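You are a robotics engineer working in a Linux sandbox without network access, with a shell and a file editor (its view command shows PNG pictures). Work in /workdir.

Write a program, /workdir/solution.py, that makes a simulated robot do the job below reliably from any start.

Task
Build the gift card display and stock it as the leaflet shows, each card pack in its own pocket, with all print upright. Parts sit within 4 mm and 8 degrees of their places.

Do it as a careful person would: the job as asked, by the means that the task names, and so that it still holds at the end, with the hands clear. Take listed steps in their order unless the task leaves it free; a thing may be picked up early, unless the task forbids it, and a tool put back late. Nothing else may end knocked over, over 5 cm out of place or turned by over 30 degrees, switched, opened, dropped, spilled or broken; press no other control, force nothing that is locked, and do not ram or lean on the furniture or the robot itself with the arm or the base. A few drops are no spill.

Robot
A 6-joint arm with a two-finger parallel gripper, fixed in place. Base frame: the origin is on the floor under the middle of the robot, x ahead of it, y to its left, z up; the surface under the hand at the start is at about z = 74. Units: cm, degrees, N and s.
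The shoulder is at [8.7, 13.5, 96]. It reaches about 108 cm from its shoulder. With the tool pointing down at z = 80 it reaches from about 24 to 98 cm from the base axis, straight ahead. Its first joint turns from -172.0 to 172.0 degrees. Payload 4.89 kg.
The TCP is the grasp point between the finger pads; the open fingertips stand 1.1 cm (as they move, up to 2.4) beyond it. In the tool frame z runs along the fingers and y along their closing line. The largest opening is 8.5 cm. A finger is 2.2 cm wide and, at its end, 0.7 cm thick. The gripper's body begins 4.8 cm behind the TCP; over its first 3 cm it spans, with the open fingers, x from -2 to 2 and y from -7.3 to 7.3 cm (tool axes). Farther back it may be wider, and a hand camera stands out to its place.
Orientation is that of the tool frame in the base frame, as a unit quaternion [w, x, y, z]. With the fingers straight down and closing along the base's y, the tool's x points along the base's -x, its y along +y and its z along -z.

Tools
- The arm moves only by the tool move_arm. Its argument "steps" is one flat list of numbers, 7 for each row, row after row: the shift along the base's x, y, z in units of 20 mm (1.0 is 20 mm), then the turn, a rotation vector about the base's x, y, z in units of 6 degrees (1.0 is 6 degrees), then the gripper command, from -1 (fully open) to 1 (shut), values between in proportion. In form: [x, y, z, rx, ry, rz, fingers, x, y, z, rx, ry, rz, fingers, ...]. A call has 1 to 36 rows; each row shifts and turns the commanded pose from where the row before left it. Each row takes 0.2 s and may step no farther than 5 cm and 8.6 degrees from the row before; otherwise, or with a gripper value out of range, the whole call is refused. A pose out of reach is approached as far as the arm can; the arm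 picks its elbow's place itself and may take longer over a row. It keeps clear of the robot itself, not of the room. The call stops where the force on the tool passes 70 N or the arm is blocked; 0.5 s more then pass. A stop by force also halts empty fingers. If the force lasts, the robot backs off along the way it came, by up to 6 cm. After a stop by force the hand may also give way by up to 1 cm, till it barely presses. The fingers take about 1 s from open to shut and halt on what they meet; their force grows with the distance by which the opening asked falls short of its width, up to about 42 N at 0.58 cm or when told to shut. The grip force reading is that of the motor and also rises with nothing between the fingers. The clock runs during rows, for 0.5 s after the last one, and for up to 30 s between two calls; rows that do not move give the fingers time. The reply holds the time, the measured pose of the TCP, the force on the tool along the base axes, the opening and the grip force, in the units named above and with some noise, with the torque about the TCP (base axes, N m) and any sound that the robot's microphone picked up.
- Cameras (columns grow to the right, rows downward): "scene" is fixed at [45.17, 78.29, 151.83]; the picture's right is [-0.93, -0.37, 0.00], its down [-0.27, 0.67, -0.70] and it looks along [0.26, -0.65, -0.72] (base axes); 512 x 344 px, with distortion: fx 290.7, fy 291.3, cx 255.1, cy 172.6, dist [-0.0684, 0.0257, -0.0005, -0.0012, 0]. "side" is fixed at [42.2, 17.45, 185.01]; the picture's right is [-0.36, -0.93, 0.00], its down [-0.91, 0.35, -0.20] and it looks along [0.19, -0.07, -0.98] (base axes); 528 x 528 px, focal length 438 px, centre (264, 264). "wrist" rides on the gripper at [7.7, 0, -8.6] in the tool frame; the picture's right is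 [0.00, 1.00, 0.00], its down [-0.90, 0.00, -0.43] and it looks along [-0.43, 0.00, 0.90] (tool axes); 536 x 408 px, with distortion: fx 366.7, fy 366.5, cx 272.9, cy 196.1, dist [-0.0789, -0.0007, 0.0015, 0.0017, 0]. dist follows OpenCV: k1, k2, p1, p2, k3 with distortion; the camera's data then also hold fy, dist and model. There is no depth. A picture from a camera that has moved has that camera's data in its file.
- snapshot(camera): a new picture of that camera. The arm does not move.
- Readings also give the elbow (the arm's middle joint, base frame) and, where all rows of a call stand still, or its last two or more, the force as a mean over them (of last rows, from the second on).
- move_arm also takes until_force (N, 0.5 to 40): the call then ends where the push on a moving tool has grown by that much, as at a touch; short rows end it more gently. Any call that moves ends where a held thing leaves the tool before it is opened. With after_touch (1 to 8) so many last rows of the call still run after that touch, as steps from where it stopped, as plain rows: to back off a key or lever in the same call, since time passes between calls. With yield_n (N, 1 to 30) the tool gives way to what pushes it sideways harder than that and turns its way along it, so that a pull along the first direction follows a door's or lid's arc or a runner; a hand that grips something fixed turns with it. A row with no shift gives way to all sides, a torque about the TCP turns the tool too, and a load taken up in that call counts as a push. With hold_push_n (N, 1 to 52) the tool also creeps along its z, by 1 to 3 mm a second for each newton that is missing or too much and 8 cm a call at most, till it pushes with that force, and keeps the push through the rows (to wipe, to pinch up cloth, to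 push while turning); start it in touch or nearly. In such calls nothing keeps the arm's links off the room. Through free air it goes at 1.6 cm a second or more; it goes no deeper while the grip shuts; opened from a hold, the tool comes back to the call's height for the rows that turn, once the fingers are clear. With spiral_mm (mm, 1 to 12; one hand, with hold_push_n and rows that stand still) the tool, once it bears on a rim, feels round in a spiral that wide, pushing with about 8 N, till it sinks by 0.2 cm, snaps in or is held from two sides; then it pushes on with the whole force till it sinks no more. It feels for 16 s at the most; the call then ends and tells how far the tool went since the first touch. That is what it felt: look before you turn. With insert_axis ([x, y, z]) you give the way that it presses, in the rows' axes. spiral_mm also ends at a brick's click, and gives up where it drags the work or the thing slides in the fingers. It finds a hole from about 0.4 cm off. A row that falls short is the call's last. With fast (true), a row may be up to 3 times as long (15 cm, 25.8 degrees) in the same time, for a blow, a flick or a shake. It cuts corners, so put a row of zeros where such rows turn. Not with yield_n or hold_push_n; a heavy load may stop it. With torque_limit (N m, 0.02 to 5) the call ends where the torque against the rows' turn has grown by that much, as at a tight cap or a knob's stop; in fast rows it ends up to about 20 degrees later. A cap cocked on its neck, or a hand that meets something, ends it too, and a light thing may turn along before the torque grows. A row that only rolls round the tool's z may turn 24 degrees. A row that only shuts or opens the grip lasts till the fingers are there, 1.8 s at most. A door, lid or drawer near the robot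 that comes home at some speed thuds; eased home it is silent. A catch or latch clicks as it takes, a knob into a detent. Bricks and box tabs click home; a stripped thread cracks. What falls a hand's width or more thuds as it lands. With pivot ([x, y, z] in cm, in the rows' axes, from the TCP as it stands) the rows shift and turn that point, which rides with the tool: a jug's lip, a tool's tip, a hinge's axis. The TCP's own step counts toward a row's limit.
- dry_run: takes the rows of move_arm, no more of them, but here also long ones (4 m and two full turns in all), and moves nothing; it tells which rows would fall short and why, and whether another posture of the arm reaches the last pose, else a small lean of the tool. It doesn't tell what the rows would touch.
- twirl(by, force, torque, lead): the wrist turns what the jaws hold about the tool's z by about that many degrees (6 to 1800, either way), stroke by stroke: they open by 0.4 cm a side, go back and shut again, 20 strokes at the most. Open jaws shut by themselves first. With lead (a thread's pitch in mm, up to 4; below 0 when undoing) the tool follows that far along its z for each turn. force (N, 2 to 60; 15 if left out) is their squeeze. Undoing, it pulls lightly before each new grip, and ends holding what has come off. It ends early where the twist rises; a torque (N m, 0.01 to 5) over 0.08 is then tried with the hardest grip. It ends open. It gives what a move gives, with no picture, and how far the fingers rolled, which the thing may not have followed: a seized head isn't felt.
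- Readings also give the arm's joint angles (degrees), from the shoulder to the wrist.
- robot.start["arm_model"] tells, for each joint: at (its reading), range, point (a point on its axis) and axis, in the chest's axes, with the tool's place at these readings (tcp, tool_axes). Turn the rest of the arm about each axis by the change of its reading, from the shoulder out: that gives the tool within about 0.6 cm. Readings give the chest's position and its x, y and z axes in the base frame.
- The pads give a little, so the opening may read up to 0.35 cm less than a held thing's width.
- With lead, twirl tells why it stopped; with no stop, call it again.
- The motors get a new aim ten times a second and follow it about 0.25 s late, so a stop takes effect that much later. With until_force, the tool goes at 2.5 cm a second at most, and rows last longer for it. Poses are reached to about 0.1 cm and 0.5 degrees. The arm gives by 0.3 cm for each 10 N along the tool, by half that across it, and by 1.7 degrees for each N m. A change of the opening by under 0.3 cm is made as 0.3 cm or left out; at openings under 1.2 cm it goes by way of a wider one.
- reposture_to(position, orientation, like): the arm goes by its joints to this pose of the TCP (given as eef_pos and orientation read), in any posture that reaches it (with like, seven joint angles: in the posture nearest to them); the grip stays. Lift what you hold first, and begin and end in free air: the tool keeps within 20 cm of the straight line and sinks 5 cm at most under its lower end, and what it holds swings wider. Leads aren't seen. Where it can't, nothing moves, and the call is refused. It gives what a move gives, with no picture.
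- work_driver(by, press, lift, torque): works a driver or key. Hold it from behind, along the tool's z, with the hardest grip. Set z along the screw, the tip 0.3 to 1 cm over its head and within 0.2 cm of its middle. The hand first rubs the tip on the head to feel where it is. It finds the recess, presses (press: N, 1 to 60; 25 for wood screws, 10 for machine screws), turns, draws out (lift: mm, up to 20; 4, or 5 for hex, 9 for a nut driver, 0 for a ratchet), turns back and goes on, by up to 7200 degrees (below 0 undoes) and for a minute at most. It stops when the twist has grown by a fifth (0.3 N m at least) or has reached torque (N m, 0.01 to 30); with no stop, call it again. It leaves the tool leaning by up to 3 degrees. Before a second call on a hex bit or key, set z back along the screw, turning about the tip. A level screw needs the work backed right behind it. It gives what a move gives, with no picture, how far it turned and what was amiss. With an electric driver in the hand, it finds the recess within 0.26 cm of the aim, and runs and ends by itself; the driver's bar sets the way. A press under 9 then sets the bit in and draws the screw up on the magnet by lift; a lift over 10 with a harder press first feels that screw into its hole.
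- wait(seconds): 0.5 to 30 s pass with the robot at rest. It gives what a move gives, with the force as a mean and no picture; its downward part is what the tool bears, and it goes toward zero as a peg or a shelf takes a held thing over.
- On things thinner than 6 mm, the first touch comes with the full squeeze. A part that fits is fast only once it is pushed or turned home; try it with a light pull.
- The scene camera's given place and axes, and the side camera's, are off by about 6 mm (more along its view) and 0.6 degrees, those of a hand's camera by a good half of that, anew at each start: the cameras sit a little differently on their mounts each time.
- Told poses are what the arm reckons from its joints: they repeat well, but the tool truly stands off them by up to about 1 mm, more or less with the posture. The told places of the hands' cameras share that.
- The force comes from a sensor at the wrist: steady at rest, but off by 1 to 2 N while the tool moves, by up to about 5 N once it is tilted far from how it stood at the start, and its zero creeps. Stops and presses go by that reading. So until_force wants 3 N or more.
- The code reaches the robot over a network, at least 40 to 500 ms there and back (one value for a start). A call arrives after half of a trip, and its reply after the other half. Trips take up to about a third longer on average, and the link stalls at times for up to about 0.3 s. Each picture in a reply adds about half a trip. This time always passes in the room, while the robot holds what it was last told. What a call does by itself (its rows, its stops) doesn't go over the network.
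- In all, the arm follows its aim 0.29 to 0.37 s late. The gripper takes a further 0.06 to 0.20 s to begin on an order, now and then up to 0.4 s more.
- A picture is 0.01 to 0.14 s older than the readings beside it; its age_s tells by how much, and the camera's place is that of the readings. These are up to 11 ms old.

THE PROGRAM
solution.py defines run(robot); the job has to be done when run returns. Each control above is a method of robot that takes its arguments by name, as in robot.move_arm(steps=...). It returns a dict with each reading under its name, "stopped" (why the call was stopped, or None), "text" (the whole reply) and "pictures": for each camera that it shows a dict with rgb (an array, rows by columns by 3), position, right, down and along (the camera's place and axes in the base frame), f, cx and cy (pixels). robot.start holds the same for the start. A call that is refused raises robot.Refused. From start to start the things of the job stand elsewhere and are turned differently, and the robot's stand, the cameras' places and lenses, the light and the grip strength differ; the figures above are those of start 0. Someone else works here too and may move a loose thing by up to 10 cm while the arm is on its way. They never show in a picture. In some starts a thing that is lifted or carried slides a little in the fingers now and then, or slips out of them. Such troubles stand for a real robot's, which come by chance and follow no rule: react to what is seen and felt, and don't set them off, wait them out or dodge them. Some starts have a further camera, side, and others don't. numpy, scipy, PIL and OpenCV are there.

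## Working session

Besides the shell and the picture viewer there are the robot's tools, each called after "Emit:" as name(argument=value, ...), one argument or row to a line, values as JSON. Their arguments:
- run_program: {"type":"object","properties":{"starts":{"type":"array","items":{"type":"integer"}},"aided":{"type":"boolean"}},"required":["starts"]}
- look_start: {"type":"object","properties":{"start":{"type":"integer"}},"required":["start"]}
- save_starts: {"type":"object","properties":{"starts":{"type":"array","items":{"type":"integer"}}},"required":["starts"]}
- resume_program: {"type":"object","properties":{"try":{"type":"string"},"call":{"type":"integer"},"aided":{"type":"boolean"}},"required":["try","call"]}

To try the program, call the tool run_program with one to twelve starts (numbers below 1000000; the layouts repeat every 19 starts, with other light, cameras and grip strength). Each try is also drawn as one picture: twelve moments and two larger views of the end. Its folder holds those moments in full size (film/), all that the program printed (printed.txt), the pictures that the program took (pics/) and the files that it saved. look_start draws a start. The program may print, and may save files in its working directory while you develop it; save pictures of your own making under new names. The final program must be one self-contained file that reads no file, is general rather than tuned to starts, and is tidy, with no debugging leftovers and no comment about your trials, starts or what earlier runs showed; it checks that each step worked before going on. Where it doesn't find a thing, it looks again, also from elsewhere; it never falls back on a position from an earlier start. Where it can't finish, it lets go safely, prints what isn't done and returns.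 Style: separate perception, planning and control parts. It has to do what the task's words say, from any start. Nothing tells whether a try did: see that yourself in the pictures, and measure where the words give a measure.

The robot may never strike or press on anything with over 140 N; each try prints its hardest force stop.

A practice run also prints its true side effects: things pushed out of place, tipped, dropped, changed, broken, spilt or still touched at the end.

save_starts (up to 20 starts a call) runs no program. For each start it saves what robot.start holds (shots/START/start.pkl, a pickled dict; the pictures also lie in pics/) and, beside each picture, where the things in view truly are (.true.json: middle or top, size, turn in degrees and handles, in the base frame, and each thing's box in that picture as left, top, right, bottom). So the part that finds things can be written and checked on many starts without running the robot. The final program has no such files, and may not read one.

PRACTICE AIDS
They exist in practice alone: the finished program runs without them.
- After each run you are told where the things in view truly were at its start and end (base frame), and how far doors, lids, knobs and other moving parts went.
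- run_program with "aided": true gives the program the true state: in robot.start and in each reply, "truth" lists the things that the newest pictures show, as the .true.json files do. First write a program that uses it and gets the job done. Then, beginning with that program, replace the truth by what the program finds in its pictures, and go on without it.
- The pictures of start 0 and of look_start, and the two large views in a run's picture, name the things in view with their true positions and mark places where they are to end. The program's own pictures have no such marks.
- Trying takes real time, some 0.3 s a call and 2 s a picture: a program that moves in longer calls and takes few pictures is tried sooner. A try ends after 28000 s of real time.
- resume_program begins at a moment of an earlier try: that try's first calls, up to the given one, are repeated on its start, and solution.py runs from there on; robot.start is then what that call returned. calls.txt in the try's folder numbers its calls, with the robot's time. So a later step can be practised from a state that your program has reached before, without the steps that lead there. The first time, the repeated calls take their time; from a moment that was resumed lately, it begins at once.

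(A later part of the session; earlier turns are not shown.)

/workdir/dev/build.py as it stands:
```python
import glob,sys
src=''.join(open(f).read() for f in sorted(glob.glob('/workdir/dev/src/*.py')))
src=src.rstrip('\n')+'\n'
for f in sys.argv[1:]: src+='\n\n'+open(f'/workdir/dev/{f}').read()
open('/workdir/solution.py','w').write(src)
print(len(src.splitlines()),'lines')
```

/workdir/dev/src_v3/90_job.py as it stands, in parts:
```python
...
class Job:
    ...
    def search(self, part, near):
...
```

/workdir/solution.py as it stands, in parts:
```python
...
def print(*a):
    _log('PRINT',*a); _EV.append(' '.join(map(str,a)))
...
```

```bash
cd /workdir/dev && cat src/70_planner.py src/80_control.py
```

```text
# ======================================================================================
# Planning: seats, grasps and transfers
# ======================================================================================

@dataclass(eq=False)
class Seat:
    """A place for a part: its pose in the base's frame, or in the robot's if it isn't in the display."""
    name: str
    shape: Shape
    local: np.ndarray
    base: Thing = None
    supports: list = field(default_factory=list)
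    colour: str = None
    part: Thing = None
    detour: float = 0.0

    def takes(self, part):
        return part.shape is self.shape and self.colour in (None, part.colour)

    @property
    def ready(self):
        return not self.part and all(support.part for support in self.supports)

    @property
    def turns(self):
        """The ways round in which a part may sit here."""
        return [np.eye(4), HALF_TURN] if self.base and self.shape in (SHELF, PACK) else [np.eye(4)]

    @property
    def pose(self):
        """Where the seat is, going by how the parts that carry it truly stand."""
        nominal, drifts = self.base.pose @ self.local if self.base else self.local, []
        for support in self.supports:
            if support.part:
                ideal = self.base.pose @ support.local
                touch = np.clip(carried(inverse(ideal), nominal[:3, 3]), support.shape.low, support.shape.high)
                drifts.append(carried(support.part.pose, touch) - carried(ideal, touch))
        return shifted(nominal, np.mean(drifts, axis=0) * (1, 1, 0)) if drifts else nominal

    def turn_of(self, part):
        """The way round in which the part stands here; None if it isn't well in its place."""
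        for turn in self.turns if self.takes(part) and part.pose is not None else ():
            centre = frame(self.shape.middle)
            miss = offset(self.pose @ centre, part.pose @ turn @ centre)
            if np.linalg.norm(miss[:3]) < 0.35 and np.linalg.norm(miss[3:]) < 5:
                return turn
        return None


def assembly_order(base, plan):
    """The seats in the leaflet's order."""
    names = {-1: 'left', 1: 'right'}
    sides = [Seat(f'{names[way]} side', SIDE, frame((way * SIDE_X, SIDE_Y, SLOT_FLOOR), 90 * UP), base)
             for way in names]
    shelves = [Seat(f'shelf {row + 1}', SHELF, frame((0, SIDE_Y + x, SLOT_FLOOR + floor - SHELF_LIP)), base, sides)
               for row, (x, floor) in enumerate(NOTCHES)]
    packs = [Seat(f'{plan[row, way]} pack', PACK, shelves[row].local @ frame((way * POCKET_X, 0, POCKET_FLOOR)),
                  base, [shelves[row]], plan[row, way]) for row in (2, 1, 0) for way in names]
    header = Seat('header', HEADER, frame((0, SIDE_Y + FORK_X, SLOT_FLOOR + FORK_FLOOR - HEADER_TAB)), base, sides)
    return [*sides, *shelves, *packs, header, Seat('strip', STRIP, frame((0, STRIP_Y, SLOT_FLOOR)), base)]


@dataclass(eq=False)
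class Grasp:
    """The frame of the fingertips in a part's own frame, and the width that they close on."""
    tips: np.ndarray
    width: float
    cost: float

    def tool(self, pose, roll=0.0):
        """The tool's pose on a part at this pose; a roll leans it out of the plane of the pads."""
        return pose @ self.tips @ frame((0, 0, -0.5), (roll, 0, 0)) @ frame((0, 0, 0.5 - fingertip(self.width)))

    @property
    def hold(self):
        return inverse(self.tool(np.eye(4)))

    def squared(self, hold):
        """A part's pose in the tool once the pads have drawn it into their plane."""
        step = offset(np.eye(4), hold @ inverse(self.hold)) * (1, 0, 1, 0, 1, 0)
        return frame(step[:3], step[3:]) @ self.hold


def face_grasps(shape):
    """Grasps on the two broad faces. The camera is on the side of the near end; pitch leans the hand that way."""
    half, top = shape.size[0] / 2, shape.size[2]
    if shape is SIDE:
        spots = [(way, x, z, pitch, cost + (way > 0) * 0.5) for way in (-1, 1)
                 for pitch in (0, 15, 30, 45, 60, -15, -30)
                 for x, z, cost in ((1.65, 7.9, 0), (6.4, 11.9, 1.5), (-3.15, 5.2, 2))]
    elif shape is SHELF:
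        spots = [(way, x, 1.2, pitch, abs(x) / 4) for way in (-1, 1) for x in (0, -3, 3, -6, 6)
                 for pitch in (0, 15, 30, -15, -30, -45)]
    elif shape is PACK:
        spots = [(way, way * x, top - 1.6, pitch, abs(x) / 2) for way in (-1, 1) for x in (0, 2.6, -2.6)
                 for pitch in (0, 15, 30, 45, 60, -15, -30, -45)]
    else:
        depth = 3.0 if shape is HEADER else 0.9
        ends = (6.5, 0), (6, 15), (5, 30), (4, 45), (3.5, 60), (3.2, 72), (7, -15), (7, -30), (9, -45), (3, 0)
        spots = [(way, way * (half - end), top - depth - max(pitch, 0) / 80, pitch, 3 * (end == 3))
                 for way in (-1, 1) for end, pitch in ends]
    return [Grasp(frame((x, 0, z), (0, way * pitch, 0)) @ frame(turn=(way > 0) * 180 * UP) @ POINTING_DOWN,
                  shape.size[1], cost) for way, x, z, pitch, cost in spots]


def edge_grasps(shape):
    """Grasps across a part that lies on either face, with the hand leaning to the end that is to come up."""
    x_axis, y_axis, _ = np.eye(3)
    if shape is SIDE:
        spots = [((4.185, 0, 8.6), 7.13, UP, 0.0), ((6.585, 0, 11.6), 2.33, UP, 0.5)]
    else:
        low, high = SHELF_LIP * (shape is SHELF), shape.size[2]
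        spots = [((way * share * shape.size[0], 0, (low + high) / 2), high - low, way * x_axis, 4 * abs(share))
                 for way in (-1, 1) for share in (0, 0.15, 0.3, -0.15)]
    thin, found = shape.size[1] < 1, []
    for (spot, width, end, cost), face, lean, way in itertools.product(spots, (-1, 1), (45, 30, 18, 60, 0), (-1, 1)):
        sine, cosine = np.sin(np.radians(lean)), np.cos(np.radians(lean))
        along, closing = -(cosine * face * y_axis + sine * end), way * face * np.cross(y_axis, end)
        tips = frame(spot + face * y_axis * ((0.05 if thin else 0.25) + 1.1 * sine - shape.size[1] / 2))
        tips[:3, :3] = np.column_stack([np.cross(closing, along), closing, along])
        found.append(Grasp(tips, width, 2 + cost + 0.5 * (way < 0) + (lean / 10 if thin else abs(lean - 40) / 30)))
    return found


@lru_cache(maxsize=None)
def grasps(shape):
    found = face_grasps(shape)
    if shape in (PACK, SHELF, STRIP):
        over = frame((0, 0, SHELF_LIP * (shape is SHELF))) @ flips(shape)[2]
        found += [replace(grasp, tips=over @ grasp.tips, cost=grasp.cost + 1) for grasp in found]
    return found if shape is HEADER else found + edge_grasps(shape)


@dataclass
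class Pick:
    """How to take a part: the fingers come in with this opening, from this far back along the tool.

    Before that the hand stands off by a further shift to look.
    """
    grasp: Grasp
    roll: float
    opening: float
    back: float
    lift: float
    stand_off: np.ndarray = None

    def grip(self, part):
        return self.grasp.tool(part.pose, self.roll)

    def entry(self, part):
        return self.grip(part) @ frame((0, 0, -self.back))


@dataclass
class Drop:
    """How to set a part down: from the hover height to the release height, both over its place."""
    hover: float
    release: float
    opening: float
    back: float
    in_slot: bool


@dataclass
class Transfer:
    part: Thing
    pick: Pick
    seat: Seat
    turn: np.ndarray


@dataclass
class Drag:
    """A lying part is to slide over the table by a shift, under fingertips that press on it."""
    part: Thing
    pick: Pick
    shift: np.ndarray


class Planner:
    """Chooses grasps that are in reach and keep clear of things, where a part is taken and where it goes."""

    ROOM, ARRIVAL, MOST_TILT, HIGHEST_RELEASE, SPARE = 0.22, 2.2, 91, 1.65, 3.0

    def __init__(self, router, things):
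        """Takes the things as they are first found: what lies between them is surely table."""
        self.router, self.kinematics = router, router.kinematics
        points = np.vstack([carried(thing.pose, thing.shape.skin) for thing in things])[:, :2]
        self.table = np.array([points.min(0), points.max(0)])
        self.slots = {thing: thing.pose for thing in things if thing.racked}
        self.failures = Counter()

    def reaches(self, *tools):
        return self.kinematics.reaches(*tools, spare=self.SPARE)

    def way_out(self, tool, opening, part, others):
        """How far the open hand backs off to be clear of the part, and its least room on that way."""
        hand = hand_spheres(round(opening, 1))
        back = next((back for back in np.arange(1.0, 20, 0.5)
                     if clearance(placed(tool @ frame((0, 0, -back)), hand_spheres(0.0)), [part]) > 0.8), 20.0)
        tools = [tool @ frame((0, 0, -step)) for step in np.linspace(0, back, 5)]
        if clearance(np.vstack([placed(step, hand) for step in tools]), [part]) < 0.1:
            return back, -1.0
        return back, self.router.room(tools, hand, others)

    @staticmethod
    def hover_height(shape, pose, others):
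        """The height over its place from which a part comes between the things round it."""
        height = 7.0
        while height > 0.95:
            spare = clearance(skin_spheres(shape, shifted(pose, height * UP)), others) - 0.45
            if spare < 0:
                return height + 0.1
            height -= max(0.1, spare - spare % 0.1)
        return 1.0

    def stand_off(self, entry, opening, things):
        """The shift from the entry to a pose with room for the open hand and a free way in; None if there is none."""
        inward = unit((self.kinematics.origin - entry[:3, 3]) * (1, 1, 0))
        for pull, back, rise in itertools.product((0, 2, 5), (4, 7, 10, 14), (0, 3, 6)):
            shift = pull * inward - back * entry[:3, 2] + rise * UP
            stand = shifted(entry, shift)
            if (self.reaches(stand) and self.router.room([stand], hand_spheres(FULL_OPENING), things) > 1.5
                    and self.router.room_along(stand, entry, hand_spheres(round(opening, 1)), things) > self.ROOM):
                return shift
        return None

    def pick(self, part, grasp, roll, lift, others):
        """The pick with the most room for the fingers, or None."""
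        grip, options = grasp.tool(part.pose, roll), []
        if not self.reaches(grip, shifted(grip, lift * UP)):
            return None
        for slack in (2.0, 1.4, 0.9):
            opening = min(FULL_OPENING, grasp.width + slack + abs(roll) / 25)
            back, room = self.way_out(grip, opening, part, others)
            options.append((min(room, slack / 2), Pick(grasp, roll, opening, back, lift)))
        room, pick = max(options, key=lambda option: option[0])
        if room > self.ROOM:
            pick.stand_off = self.stand_off(pick.entry(part), pick.opening, [part, *others])
        return None if pick.stand_off is None else pick

    def drop(self, part, hold, width, pose, others, spare=0.0):
        """The deepest release of a part, held at this pose in the tool, that the hand has room for; or None."""
        tool = pose @ inverse(hold)
        if not self.kinematics.reaches(tool, spare=spare):
            return None
        hover = self.hover_height(part.shape, pose, others)
        if not self.kinematics.reaches(shifted(tool, (hover + self.ARRIVAL + 0.8) * UP), spare=spare):
            return None
        in_slot = [(release, 0.7, self.ROOM - 0.07 * release) for release in np.arange(0, self.HIGHEST_RELEASE, 0.1)]
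        for release, slack, need in in_slot if hover > 2 else ((0, 1.6, 0.8), (0, 0.7, self.ROOM)):
            opening = float(np.clip(width + slack, 1.3, FULL_OPENING))
            there = replace(part, pose=shifted(pose, release * UP))
            back, room = self.way_out(shifted(tool, release * UP), opening, there, others)
            if room > need:
                return Drop(hover, release, opening, back, hover > 2)
        return None

    def strain(self, tool):
        """What it costs to tilt the tool and to wind the wrist that far."""
        tilt = angle_between(tool[:3, 2], -UP)
        if tilt > self.MOST_TILT:
            return np.inf
        return tilt / 30 + max(0.0, tilt - 62) / 8 + abs(self.kinematics.attitude(tool)[3]) / 400

    def ending(self, part, grasp, seats, others):
        """The cheapest of the seats for a part in this grasp, as (cost, seat, turn)."""
        goals = [(seat.detour + self.strain(grasp.tool(seat.pose @ turn)), seat, turn)
                 for seat in seats for turn in seat.turns]
        best = np.inf, None, None
        for cost, seat, turn in sorted(goals, key=lambda goal: goal[0]):
            drop = cost < best[0] and self.drop(part, grasp.hold, grasp.width, seat.pose @ turn, others, self.SPARE)
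            if drop and cost + drop.release < best[0]:
                best = cost + drop.release, seat, turn
        return best

    def transfer(self, part, seats, others):
        """The best way to take the part and put it in one of the seats; None if there is none."""
        lift = self.hover_height(part.shape, part.pose, others)
        rolls = (0, 2, -2, 4, -4, 6, -6) if lift > 1.5 else (0, 6, -6, 11, -11, 16, -16, 22, -22)
        strains = [(grasp.cost + self.strain(grasp.tool(part.pose)) + 2 * self.failures[part, grasp], grasp)
                   for grasp in grasps(part.shape)]
        choices = [(cost + abs(roll) * 2 / rolls[1], grasp, roll) for cost, grasp in strains for roll in rolls]
        endings, best = {}, (np.inf, None)
        for cost, grasp, roll in sorted(choices, key=lambda choice: choice[0]):
            if cost >= best[0]:
                break
            hopeful = grasp not in endings or cost + endings[grasp][0] < best[0]
            pick = hopeful and self.pick(part, grasp, roll, lift + 0.3, others)
            if pick:
                extra, seat, turn = endings[grasp] = endings.get(grasp) or self.ending(part, grasp, seats, others)
                if cost + extra < best[0]:
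                    best = cost + extra, Transfer(part, pick, seat, turn)
        return best[1]

    def free_spots(self, part, others):
        """A few roomy spots on the table, at a handy distance from the robot."""
        margin = part.shape.size[0] / 2
        spots = grid(*(np.arange(low + margin, high - margin, 3) for low, high in self.table.T), [TABLE_HEIGHT])
        spots = spots[np.abs(np.linalg.norm((spots - self.kinematics.origin)[:, :2], axis=1) - 60) < 13]
        rooms = np.array([clearance(np.array([[*spot + 2 * UP, 0]]), others, 22.0) for spot in spots])
        merits, chosen = rooms - 0.08 * np.linalg.norm(spots - part.middle, axis=1), []
        for _ in range(3):
            chosen.append(spots[merits.argmax()])
            merits[np.linalg.norm(spots - chosen[-1], axis=1) < 8] = -np.inf
        return chosen

    def stopovers(self, part, seat, others):
        """Places where a part can be put for a new grasp: upright if it can be, else on its end, else flat.

        Thin parts stand only in slots: the strip goes on its end into its seat, and from there into its rack.
        """
        upright, on_end = part.pose[2, 2] > 0.9, abs(part.pose[2, 0]) > 0.9
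        ends = [] if upright or on_end else [(0, 90, 0), (0, -90, 0)]
        if part.shape in RACKS:
            turns = (np.eye(4), HALF_TURN) if part.shape is STRIP else ()
            if on_end and part in self.slots:
                return [Seat('rack', STRIP, self.slots[part] @ turn) for turn in turns]
            return [Seat('slot of the strip', STRIP, seat.local @ turn @ STRIP.rest(tilt), seat.base)
                    for turn in turns for tilt in ends]
        tilts = [(0, 0, 0), *ends, (90, 0, 0), (-90, 0, 0)][:1 if upright else None]
        return [Seat('free spot', part.shape, frame(spot, yaw * UP) @ part.shape.rest(tilt),
                     detour=rank + 20 * bool(tilt[1]) + 40 * bool(tilt[0]))
                for rank, spot in enumerate(self.free_spots(part, others))
                for yaw in range(0, 360, 45) for tilt in tilts]

    def handiness(self, part, others):
        """How easy the part is to get at: the room round it, less its distance from where the arm works best."""
        reach = np.linalg.norm((part.middle - self.kinematics.origin)[:2])
        return clearance(skin_spheres(part.shape, part.pose), others, 15.0) - max(0.0, abs(reach - 56) - 6) / 3

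    def presses(self, part, others):
        """The ways to set both fingertips on top of a lying part, astride its balance."""
        balance = carried(part.pose, part.shape.balance)
        top = balance + 20 * (1 - entries(balance + 20 * UP, [balance], part)[0]) * UP
        for turn in (90, -90) if top[2] < TABLE_HEIGHT + 4.5 else ():
            tips = frame(top, (heading_of(part.level[:3, 0]) + turn) * UP) @ POINTING_DOWN
            pick = Pick(Grasp(inverse(part.pose) @ tips, 5.0, 0.0), roll=0.0, opening=5.0, back=2.5, lift=0.0)
            pick.stand_off = self.stand_off(pick.entry(part), pick.opening, [part, *others])
            if pick.stand_off is not None:
                yield pick

    def drag(self, part, others):
        """The straight slide that makes a lying part the handiest; None if none gains much."""
        need = np.clip(clearance(skin_spheres(part.shape, part.pose), others) - 0.1, -0.1, 0.5)
        best = self.handiness(part, others) + 2, None
        for pick, turn in itertools.product(self.presses(part, others), range(0, 360, 15)):
            for distance in np.arange(1.5, 34, 1.5):
                shift = distance * (part.level @ frame(turn=turn * UP))[:3, 0]
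                moved = replace(part, pose=shifted(part.pose, shift))
                if (clearance(skin_spheres(part.shape, moved.pose), others) < need
                        or self.router.room([pick.grip(moved)], hand_spheres(pick.opening), others) < self.ROOM):
                    break
                merit = self.handiness(moved, others) - 0.05 * distance
                if merit > best[0] and (np.clip(moved.middle[:2], *self.table) == moved.middle[:2]).all():
                    best = merit, Drag(part, pick, shift)
        return best[1]

    def plan(self, seat, loose, things):
        """The next step toward filling the seat, or None.

        A part goes there directly, else to a stopover, else it is dragged into the open;
        failing all that, a part that hems it in is moved away.
        """
        parts = sorted(filter(seat.takes, loose), key=lambda part: np.linalg.norm(part.middle - self.kinematics.origin))
        gaps = {other: clearance(skin_spheres(other.shape, other.pose), parts, 9.0) for other in loose
                if other not in parts and other.shape not in RACKS}
        neighbours = sorted((other for other in gaps if gaps[other] < 9.0), key=gaps.get)

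        def direct(part, others):
            return self.transfer(part, [seat], others)

        def aside(part, others):
            return self.transfer(part, self.stopovers(part, seat, others), others)

        options = [*itertools.product((direct, aside, self.drag), parts), *itertools.product([aside], neighbours)]
        steps = (way(part, [thing for thing in things if thing is not part]) for way, part in options)
        return next(filter(None, steps), None)


# ======================================================================================
# Control: the arm
# ======================================================================================

class Trouble(Exception):
    """A step didn't go as planned."""


class Arm:
    """Moves the tool through poses, works the fingers and takes pictures."""

    MOST_ROWS, TOUCH = 36, 8

    def __init__(self, robot, kinematics, camera):
        self.robot, self.kinematics, self.camera = robot, kinematics, camera
        self.reading, self.asked = robot.start, FULL_OPENING

    @property
    def tool(self):
        w, x, y, z = self.reading['orientation']
        return frame(self.reading['eef_pos'], Rotation.from_quat([x, y, z, w]).as_rotvec(degrees=True))

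    @property
    def opening(self):
        return float(self.reading['width'])

    @property
    def load(self):
        """The force on the tool (N) and the torque about the TCP (N cm), as two rows."""
        return np.array([self.reading['ft_force'], self.reading['ft_torque']], float) * [[1], [100]]

    def run(self, poses, **options):
        """Goes through the poses, a row for each; returns why it stopped, if it did."""
        fingers = float(np.clip(1 - 2 * self.asked / FULL_OPENING, -1, 1))
        for first in range(0, len(poses), self.MOST_ROWS):
            aim, rows = self.tool, []
            for pose in poses[first:first + self.MOST_ROWS]:
                shift, turn = pose[:3, 3] - aim[:3, 3], turn_of(pose @ inverse(aim))
                excess = max(1.0, np.linalg.norm(shift) / 4.9, np.linalg.norm(turn) / 8.5)
                rows += [*(shift / excess / 2), *(turn / excess / 6), fingers]
                aim = frame(aim[:3, 3] + shift / excess, turn_of(frame(turn=turn / excess) @ aim))
            try:
                self.reading = self.robot.move_arm(steps=[float(value) for value in rows], **options)
            except self.robot.Refused as refusal:
                return f'refused: {refusal}'
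            miss = offset(aim, self.tool)
            if self.reading['stopped'] or np.linalg.norm(miss[:3]) > 1.0 or np.linalg.norm(miss[3:]) > 3:
                return self.reading['stopped'] or 'fell short'
        return None

    def eased(self, start, end, shift, turn):
        """Poses from start to end that speed up and slow down gently."""
        span = self.kinematics.span(start, end, shift, turn)
        if span < 0.005:
            return []
        count = int(np.ceil(span + 2)) if span > 0.5 else 2
        speeds = np.minimum(np.minimum(np.arange(count), np.arange(count)[::-1]) + 1, 3.0)
        return self.kinematics.between(start, end, np.cumsum(speeds) / speeds.sum())

    def follow(self, waypoints, shift=4.0, turn=8.0):
        """Goes straight from waypoint to waypoint; returns why it stopped, if it did."""
        poses, start = [], self.tool
        for waypoint in waypoints:
            leg = self.eased(start, waypoint, shift, turn)
            if poses and len(poses) + len(leg) >= self.MOST_ROWS:
                stopped, poses = self.run(poses), []
                if stopped:
                    return stopped
            poses, start = poses + leg, waypoint
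        return self.run(poses + [start])

    def slide(self, shift, step=1.0):
        """Shifts the tool without turning it; returns why it stopped, if it did."""
        return self.follow([shifted(self.tool, shift)], step)

    def feel(self, shift, force, step=0.3):
        """Shifts the tool slowly, or till it touches; returns why it stopped, if it did."""
        count = int(np.linalg.norm(shift) / step) + 1
        return self.run([shifted(self.tool, shift * (i + 1) / count) for i in range(count)], until_force=force)

    def creep(self, goal):
        """Goes straight to the goal, or till the tool touches; returns why it stopped, if it did."""
        return self.run(self.eased(self.tool, goal, 0.5, 2.0) + [goal], until_force=self.TOUCH)

    def rub(self, goal):
        """Goes straight to the goal while it presses lightly along the tool; returns why it stopped, if it did."""
        return self.run(self.eased(self.tool, goal, 1.1, 6.0) + [goal], hold_push_n=6)

    def align(self, hold, goal):
        """Brings a frame that rides with the tool to the goal, first in turn and then in place, or till it touches.

        A little of each miss is left, as that much is the arm's own scatter.
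        """
        for attempt in range(5):
            now = self.tool @ hold
            miss = goal[:3, 3] - now[:3, 3]
            if attempt < 3 and np.abs(turn_of(goal @ inverse(now))).max() > 0.33:
                stopped = self.creep(goal @ inverse(hold))
            elif np.linalg.norm(miss[:2]) > 0.05 or abs(miss[2]) > 0.15:
                stopped = self.feel(miss - np.clip(0.35 * miss, -0.035, 0.035), self.TOUCH, 0.5)
            else:
                break
            if stopped:
                return stopped
        return None

    def grip(self, opening):
        self.asked = opening
        return self.run([self.tool] * 2)

    def picture(self):
        picture = Picture(self.robot.snapshot(camera='wrist')['pictures']['wrist'], self.camera, self.opening)
        self.camera.note_mount(inverse(self.tool) @ picture.told)
        return picture
```

```bash
cd /workdir/dev && cat src/90_job.py
```

```text
class Hand:
    """Takes the gripper, its camera and the part that it holds round the known things."""

    def __init__(self, arm, router, scene):
        self.arm, self.router, self.scene = arm, router, scene
        self.part, self.hold = None, None

    @property
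    def body(self):
        spheres = hand_spheres(round(self.arm.opening, 1))
        return np.vstack([spheres, skin_spheres(self.part.shape, self.hold)]) if self.part else spheres

    def travel(self, goal, room=-1.0):
        """Goes to the goal; False if there is no way, or if there isn't that much room there."""
        things = self.scene.known(self.part)
        if goal is None or self.router.room([goal], self.body, things) < room:
            return False
        waypoints = self.router.route(self.arm.tool, goal, self.body, things)
        stopped = waypoints and self.arm.follow(waypoints, *((3.0, 7.0) if self.part else (4.0, 8.0)))
        if stopped:
            raise Trouble(f'the arm stopped on its way: {stopped}')
        return bool(waypoints)

    def look(self, target, views, count=1):
        """Pictures of the target from the first views (distance, heading, slant) that the hand can get to."""
        reached = (self.arm.picture() for view in views if self.travel(viewpoint(target, *view), 1.5))
        return list(itertools.islice(reached, count))

    def measure(self, **known):
        """Takes a picture and sees how the part lies in the hand; gives the picture and whether the part shows."""
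        if self.arm.opening < 0.2:
            raise Trouble(f'the {self.part.name} has slipped out')
        picture = self.arm.picture()
        self.part.pose = picture.tool @ self.hold
        seen = self.scene.hold_in(picture, self.part, **known)
        self.hold = inverse(picture.tool) @ self.part.pose
        return picture, seen

    def let_go(self, opening, back):
        self.arm.grip(opening)
        self.part = None
        self.arm.feel(-back * self.arm.tool[:3, 2], 12, 0.5)

    def rise(self):
        """Lifts the empty hand over the things round it and opens it."""
        tool = self.arm.tool
        tops = [thing.heights[1] for thing in self.scene.known(self.scene.leaflet)
                if np.linalg.norm((thing.middle - tool[:3, 3])[:2]) < 20]
        clear = self.router.raised(tool, hand_spheres(FULL_OPENING), TABLE_HEIGHT + max([6, *tops]) + 1, 0)
        if not self.travel(clear):
            self.arm.feel(8 * UP, self.arm.TOUCH, 0.5)
        self.arm.grip(FULL_OPENING)


# ======================================================================================
# Control: looking round
# ======================================================================================

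SURVEYS = [[((44, -2), 60, -5, 10), ((48, 38), 60, 45, 12), ((78, 38), 54, 65, 22), ((86, 14), 56, 0, 32),
            ((86, -14), 56, -15, 32), ((64, 20), 52, -70, 22), ((76, -40), 54, -70, 22), ((46, -42), 60, -55, 12),
            ((62, -28), 52, 70, 22)],
           [((40, -30), 54, -100, 15), ((70, -44), 54, -35, 28), ((72, -14), 52, -75, 25), ((90, 0), 58, 0, 38),
            ((72, 14), 52, 75, 25), ((70, 44), 54, 25, 28), ((40, 30), 54, 100, 15), ((46, 0), 52, 60, 18)]]
BASE_VIEWS = [[(36, 100, 15), (36, 0, 15), (36, -100, 15), (34, 0, 50)],
              [(40, 55, 25), (40, -55, 25), (42, 0, 35), (32, 20, 20)]]


class Lookout:
    """Takes the pictures that the scene needs, and more from elsewhere where something isn't found."""

    def __init__(self, hand):
        self.hand, self.scene, self.seats = hand, hand.scene, []

    @property
    def display(self):
        return [self.scene.base] + [seat.part for seat in self.seats if seat.part]

    @property
    def loose(self):
        return [part for part in self.scene.known(*self.display) if part in self.scene.parts]

    def survey(self, views):
        return [picture for spot, *view in views for picture in self.hand.look((*spot, TABLE_HEIGHT + 2), [view])]

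    def look_round(self, spot, distance=42):
        """Pictures of a spot from the robot's side and from both hands."""
        bearing, pictures = heading_of(spot - self.hand.router.kinematics.origin), []
        for turn in (75, 0, -75):
            views = [(distance + farther, bearing + share * turn, slant) for share in (1, 0.7, 0.4)
                     for farther in (0, 8) for slant in (28, 40, 15, 52)]
            pictures += self.hand.look(spot, views)
        return pictures

    def take_stock(self):
        """Finds all things and reads the leaflet."""
        scene, pictures = self.scene, []
        for views, close_views in zip(SURVEYS, BASE_VIEWS):
            pictures += self.survey(views)
            scene.sketch(pictures)
            if scene.base.pose is not None:
                pictures += self.hand.look(scene.base.middle + 1.3 * UP, close_views, len(close_views))
                if calibrate(scene.camera, pictures, scene.base):
                    break
        else:
            raise Trouble('the base is not found')
        scene.leaflet.pose = None
        scene.find_missing(pictures)
        if scene.missing():
            pictures = self.survey(SURVEYS[1])
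            scene.find_missing(pictures, fallen=True)
        if scene.leaflet.pose is None:
            raise Trouble('the leaflet is not found')
        plan = scene.read_plan(pictures) or scene.read_plan(self.look_round(scene.leaflet.middle, 50))
        if plan is None:
            raise Trouble('the leaflet cannot be read')
        self.seats = assembly_order(scene.base, plan)

    def view_display(self, target, turns=(0,)):
        """Pictures of the display from its front, turned by so much."""
        ahead = heading_of(self.scene.base.pose[:3, 1])
        return [picture for turn in turns for picture in self.hand.look(target, [
            (distance, ahead + turn + aside, slant) for aside in (0, 25, -25, 60, -60)
            for distance in (34, 40) for slant in (45, 35, 25)])]

    def sits(self, seat, part, pictures):
        """Whether the pictures show the part in the seat, with its print upright and to the front."""
        self.scene.find_at(part, pictures, seat.pose)
        self.scene.face_print(part, pictures, either_way_up=True, enough=0.16)
        return seat.turn_of(part) is not None

    def check(self, seat, part):
        """Notes a part as seated if it is seen in its seat."""
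        target = carried(self.scene.base.pose, seat.local[:3, 3] / 2 + 5 * UP)
        for turns in ((0,), (40, -40)):
            pictures = self.view_display(target, turns)
            self.scene.register(pictures, self.display)
            if self.sits(seat, part, pictures):
                seat.part = part
                return
        raise Trouble(f'the {seat.name} is not in its seat')

    def check_stopover(self, part):
        if not self.scene.refit(part, self.look_round(part.middle, 36), freedom(part, 0.8)):
            raise Trouble(f'the {part.name} does not stand as it was put')

    def inspect(self):
        """Looks over the whole display, and counts a seat as empty again if its part is no longer in it."""
        pictures = self.view_display(self.scene.base.middle + 7 * UP, (35, -35, 0))
        self.scene.register(pictures, self.display)
        for seat in self.seats:
            if seat.part and seat.shape in PRINTED and not self.sits(seat, seat.part, pictures):
                seat.part = None

    def review(self, spot, *suspects):
        """Finds again whatever has moved or fallen round a spot; a part may have fallen into its seat."""
        scene, middle = self.scene, self.scene.base.middle
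        front = self.view_display(middle + 4 * UP)
        if not scene.register(front, self.display) and not scene.relocate(self.look_round(middle, 50), self.display):
            raise Trouble('the display is lost from sight')
        pictures = self.look_round(np.append(spot[:2], TABLE_HEIGHT + 2))
        scene.forget_moved([part for part in self.loose if part in suspects], pictures, scene.SURE)
        scene.forget_moved(self.loose, pictures, scene.LIKELY)
        scene.forget_moved(self.display[1:], front, scene.LIKELY)
        for seat in self.seats:
            if seat.part and seat.part.pose is None:
                seat.part = None
            part = next(filter(seat.takes, scene.missing()), None)
            if part and seat.ready:
                scene.find_at(part, front, seat.pose)
        scene.find_missing(pictures, [(centre - 30, centre + 30) for centre in spot[:2]], fallen=True)
        for views in SURVEYS:
            if scene.missing():
                scene.find_missing(self.survey(views), fallen=True)


# ======================================================================================
# Control: the job
# ======================================================================================

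class Job:
    """Fills the seats in their order, and takes up again what goes wrong."""

    ROUNDS, MOST_ATTEMPTS = 2, 12
    NUDGES = (0, 0), (0, 0), (0, 0.12), (0, -0.12)

    def __init__(self, robot):
        self.scene, kinematics = Scene(), Kinematics(robot.start)
        self.arm, self.router = Arm(robot, kinematics, self.scene.camera), Router(kinematics)
        self.hand = Hand(self.arm, self.router, self.scene)
        self.lookout, self.planner = Lookout(self.hand), None
        self.attempts, self.vouched, self.home = Counter(), set(), None

    def confirm(self, part, shift):
        """Sees from here that the part is where it was, unless other views have just vouched for it.

        One view can't place a part that lies aslant, so such a part keeps close to its known pose.
        """
        spread = freedom(part, shift if part.racked or part.flat else 0.2)
        if not self.scene.refit(part, [self.arm.picture()], spread) and part not in self.vouched:
            raise Trouble(f'the {part.name} has moved')

    def approach(self, part, pick):
        """Brings the open fingers in line with the part, looking at it on the way."""
        arm, stand = self.arm, shifted(pick.entry(part), pick.stand_off)
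        if not self.hand.travel(stand):
            raise Trouble(f'there is no way to the {part.name}')
        self.confirm(part, 0.8)
        arm.grip(pick.opening)
        if arm.creep(pick.entry(part)):
            arm.creep(stand)
            raise Trouble(f'the hand met something on its way to the {part.name}')
        self.confirm(part, 0.5)
        if np.abs(offset(arm.tool, pick.entry(part)) / (0.25, 0.25, 1, 1.5, 1.5, 1.5)).max() > 1:
            arm.align(np.eye(4), pick.entry(part))

    def take(self, part, pick):
        arm, hand = self.arm, self.hand
        self.approach(part, pick)
        if arm.feel(pick.grip(part)[:3, 3] - arm.tool[:3, 3], arm.TOUCH, 0.5):
            hand.let_go(pick.opening, pick.back)
            raise Trouble(f'the fingers met something at the {part.name}')
        arm.grip(0.0)
        if not -0.3 < arm.opening - pick.grasp.width < 0.3 + abs(pick.roll) / 40:
            hand.let_go(pick.opening, pick.back)
            raise Trouble(f'the {part.name} is not in the grip')
        self.home = Seat(f'old place of the {part.name}', part.shape, part.pose)
        hand.part, hand.hold = part, inverse(arm.tool) @ part.pose
        stopped = arm.slide(pick.lift * UP, 0.6)
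        if stopped:
            raise Trouble(f'the {part.name} did not come up: {stopped}')
        if not pick.roll or arm.opening < pick.grasp.width + 0.1:
            hand.hold = pick.grasp.squared(hand.hold)
        if not hand.measure(fresh=True)[1] and part not in self.vouched:
            arm.feel(-pick.lift * UP, arm.TOUCH)
            part.pose = self.home.pose
            hand.let_go(pick.opening, pick.back)
            raise Trouble(f'the {part.name} is not held as it should be')

    def drag(self, part, pick, shift):
        """Slides a lying part over the table, and looks where it has got to."""
        arm = self.arm
        self.approach(part, pick)
        if not arm.feel(-(pick.back + 1.0) * UP, 5, 0.5):
            raise Trouble(f'the fingers did not meet the {part.name}')
        start = arm.tool
        arm.rub(shifted(start, shift))
        part.pose = shifted(part.pose, (arm.tool - start)[:3, 3] * (1, 1, 0))
        arm.slide(pick.back * UP)
        self.hand.rise()
        self.lookout.review(part.middle, part)

    def plan_drop(self, seat, turn):
        part = self.hand.part
        drop = self.planner.drop(part, self.hand.hold, self.arm.opening, seat.pose @ turn, self.scene.known(part))
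        if drop is None:
            raise Trouble(f'the hand has no room at the {seat.name}')
        return drop

    def measure(self, seat, pressed=False):
        """Sees how the part lies in the hand and where the display stands; pressed, the display may give a little."""
        picture, _ = self.hand.measure(pressed=pressed)
        if seat.base and not self.scene.register([picture], self.lookout.display) and not pressed:
            raise Trouble('the display has moved')
        for support in seat.supports:
            if support.shape is SHELF:
                self.scene.refit(support.part, [picture], (0.25, 0.15, 0.05, 0.1, 0.1, 0.5))

    def heights(self, seat, turn):
        """How high the points of the held part are over where they belong."""
        skin = self.hand.part.shape.skin
        return (carried(self.arm.tool @ self.hand.hold, skin) - carried(seat.pose @ turn, skin))[:, 2]

    def ease(self, seat, idle):
        """Presses a caught part lightly to feel where it rests, and shifts it away from there."""
        arm, axes = self.arm, seat.pose[:3, :3]
        arm.slide(-0.35 * UP)
        force, torque = (arm.load - idle) @ axes
        if force[2] > 3:
            moment = torque - np.cross(arm.tool[:3, :3] @ self.hand.hold[:3, 3] @ axes, force)
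            away = np.clip([4 * moment[1] / self.hand.part.shape.size[0], 3 * force[1]] / force[2], -1, 1)
            arm.slide(0.38 * UP + 0.17 * axes[:, :2] @ away)

    def lower(self, seat, turn, drop):
        """Lowers the held part from over its seat; tells whether it gets deep enough to be let go."""
        arm, idle = self.arm, self.arm.load
        for _ in range(4):
            depth = self.heights(seat, turn).mean() - (drop.release or -0.15)
            bears = bool(arm.feel(-depth * UP, 15 if drop.in_slot else 6) or (arm.load - idle)[0, 2] > 5)
            self.measure(seat, pressed=bears)
            heights = self.heights(seat, turn)
            if heights.max() < 0.9 + (0 if bears else drop.release):
                return True
            if not (bears and drop.in_slot) or np.ptp(heights) > 0.7:
                break
            self.ease(seat, idle)
        return False

    def put(self, seat, turn):
        """Brings the held part into the seat and lets it go there."""
        arm, hand = self.arm, self.hand

        def over_seat(height, nudge=(0, 0)):
            return shifted(seat.pose @ turn, seat.pose[:3, :2] @ nudge + height * UP)

        drop = self.plan_drop(seat, turn)
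        if not hand.travel(over_seat(drop.hover + self.planner.ARRIVAL) @ inverse(hand.hold)):
            raise Trouble(f'there is no way to the {seat.name}')
        for nudge in self.NUDGES:
            self.measure(seat)
            drop = self.plan_drop(seat, turn)
            arm.align(hand.hold, over_seat(drop.hover + 0.2))
            self.measure(seat)
            arm.align(hand.hold, over_seat(drop.hover, nudge))
            if self.lower(seat, turn, drop):
                hand.part.pose = seat.pose @ turn
                hand.let_go(drop.opening, drop.back)
                return
            arm.slide((drop.hover + 1.0 - self.heights(seat, turn).min()) * UP, 0.6)
        raise Trouble(f'the {hand.part.name} did not go in')

    def empty_hand(self):
        """Puts a held part back where it stood; failing that, lowers it till it rests and lets it go."""
        arm, hand = self.arm, self.hand
        if hand.part:
            arm.grip(0.0)
            with suppress(Trouble):
                if arm.opening > 0.2:
                    self.put(self.home, np.eye(4))
        if hand.part:
            hand.part.pose = arm.tool @ hand.hold
            hand.part.forget()
            if arm.opening > 0.2:
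                arm.feel((TABLE_HEIGHT - lowest(placed(arm.tool, hand.body))) * UP, 5, 0.5)
                hand.let_go(min(arm.opening + 1.0, FULL_OPENING), 3.0)
            hand.part = None

    def recover(self, part, before, grasp):
        """Empties the hand and finds out what is where now; if the part is as before, its grasp gets the blame."""
        self.empty_hand()
        self.hand.rise()
        self.lookout.review(carried(part.last_seen if part.pose is None else part.pose, part.shape.middle), part)
        if part.pose is not None and np.abs(offset(before, part.pose) / (1, 1, 1, 8, 8, 8)).max() < 0.5:
            self.vouched.add(part)
            self.planner.failures[part, grasp] += 1
        else:
            self.vouched.discard(part)

    def carry_out(self, transfer, seat):
        self.take(transfer.part, transfer.pick)
        self.put(transfer.seat, transfer.turn)
        self.hand.rise()
        if transfer.seat is seat:
            self.lookout.check(seat, transfer.part)
        else:
            self.lookout.check_stopover(transfer.part)

    def advance(self, seat):
        """Takes the next step toward filling the seat, and looks again if that goes wrong."""
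        parts = list(filter(seat.takes, self.lookout.loose))
        arrived = [part for part in parts if seat.turn_of(part) is not None]
        step = None if arrived else self.planner.plan(seat, self.lookout.loose, self.scene.known())
        part = step.part if step else (arrived or parts)[0]
        before = part.pose
        self.attempts[seat] += 1 if step else 4
        try:
            if arrived:
                self.lookout.check(seat, part)
            elif isinstance(step, Transfer):
                self.carry_out(step, seat)
            elif isinstance(step, Drag):
                self.drag(part, step.pick, step.shift)
            else:
                raise Trouble(f'no grasp is found for the {seat.name}')
        except Trouble as trouble:
            print(f'Looking again, as {trouble}.')
            self.recover(part, before, step and step.pick.grasp)

    def empty_seats(self):
        return [seat for seat in self.lookout.seats if not seat.part]

    def next_seat(self):
        """The first empty seat that can be filled."""
        return next((seat for seat in self.lookout.seats if seat.ready and self.attempts[seat] < self.MOST_ATTEMPTS
                     and any(map(seat.takes, self.lookout.loose))), None)

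    def work(self):
        self.lookout.take_stock()
        self.planner = Planner(self.router, self.scene.known())
        for rounds_left in reversed(range(self.ROUNDS)):
            self.attempts.clear()
            for seat in iter(self.next_seat, None):
                self.advance(seat)
            self.lookout.inspect()
            if not self.empty_seats():
                return
            if rounds_left:
                self.lookout.review(self.scene.base.middle)
        raise Trouble('all attempts are used up')


def run(robot):
    job = Job(robot)
    try:
        job.work()
        print('The display is built and stocked.')
    except Trouble as trouble:
        job.empty_hand()
        with suppress(Trouble):
            job.hand.rise()
        undone = ', '.join(seat.name for seat in job.empty_seats()) or 'everything'
        print(f'Stopped, as {trouble}. Not done: {undone}.')
```

```bash
cd /workdir/dev && python build.py && cat > unused.py <<'EOF'
import ast,collections,re
src=open('/workdir/solution.py').read()
tree=ast.parse(src)
defs=collections.defaultdict(list); uses=collections.Counter()
for n in ast.walk(tree):
    if isinstance(n,(ast.FunctionDef,ast.ClassDef)): defs[n.name].append(n.lineno)
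    elif isinstance(n,ast.Name):
        if isinstance(n.ctx,ast.Store): defs[n.id].append(n.lineno)
        else: uses[n.id]+=1
    elif isinstance(n,ast.Attribute):
        if isinstance(n.ctx,ast.Store): defs[n.attr].append(n.lineno)
        else: uses[n.attr]+=1
    elif isinstance(n,(ast.Import,ast.ImportFrom)):
        for a in n.names: defs[a.asname or a.name].append(n.lineno)
for k,v in defs.items():
    if not uses[k] and not k.startswith('_'): print('unused',k,v)
# per function unused locals / args
for f in ast.walk(tree):
    if isinstance(f,ast.FunctionDef):
        st={n.id for n in ast.walk(f) if isinstance(n,ast.Name) and isinstance(n.ctx,ast.Store)}|{a.arg for a in f.args.args}
        ld={n.id for n in ast.walk(f) if isinstance(n,ast.Name) and isinstance(n.ctx,ast.Load)}
        for k in st-ld-{'_','self'}: print('local',f.name,k,f.lineno)
print(max(map(len,src.splitlines())))
for i,l in enumerate(src.splitlines(),1):
    if re.search(r'print\(|open\(|truth|trial|start \d|TODO|debug',l): print(i,l)
EOF
python unused.py
```

```text
2096 lines
local _outer depths 470
120
534     trials = random.uniform(-1, 1, (3000, 6)) * random.uniform(0.3, 1, (3000, 1)) * spread
535     trials[0] = 0
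538         columns = np.clip(np.rint(trials.astype(np.float32) @ moves.T).astype(int) + width // 2, 0, width - 1)
539         scores = soft[np.arange(len(used)), columns] @ weights - 0.015 * ((trials / spread) ** 2).sum(1)
540         best = trials[np.argsort(-scores)[:kept]]
542         trials = np.vstack([best, around + scatter * spread * random.normal(size=around.shape)])
561         trials = [replace(thing, pose=moved @ inverse(anchor) @ thing.pose) for thing in things]
562         return [EdgeSight(picture, trial, [*others, *(other for other in trials if other is not trial)], reach, moved)
563                 for picture in pictures for trial in trials]
864             trial = replace(thing, pose=pose)
865             fit = fit_edges(pictures, [trial], trial.level, spread(trial), others)
866             trial.pose = fit.motion @ pose
867             if fit.merit > best[0] and fit.expected > 11 and self.plausible(trial, pictures, others):
868                 best = fit.merit, trial.pose
874         best = self.best_fit(thing, pictures, poses, lambda trial: freedom(trial, 1.4))
889             self.face_print(part, pictures, either_way_up=abs(part.pose[2, 2]) < 0.7)
903             rack.pose = self.best_fit(rack, pictures, poses, lambda trial: freedom(trial, 0.4))[1]
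947     def face_print(self, part, pictures, either_way_up, enough=1.0):
988                 trial = replace(part, pose=pads @ frame((0, 0, -slide), (0, pivot, 0)) @ inverse(pads) @ part.pose)
989                 fit = fit_edges([picture], [trial], pads, (along, across, down, lean, turn, lean), self.known(part))
992                     best = merit, fit.motion @ trial.pose
1000         trials = [replace(thing, pose=motion @ thing.pose) for thing in display]
1002         fit = fit_edges(pictures, trials, trials[0].level, spread, self.known(*display))
1005             for thing, trial in zip(display, trials):
1006                 thing.pose = fit.motion @ trial.pose
1813         self.scene.face_print(part, pictures, either_way_up=True, enough=0.16)
2060             print(f'Looking again, as {trouble}.')
2090         print('The display is built and stocked.')
2096         print(f'Stopped, as {trouble}. Not done: {undone}.')
```

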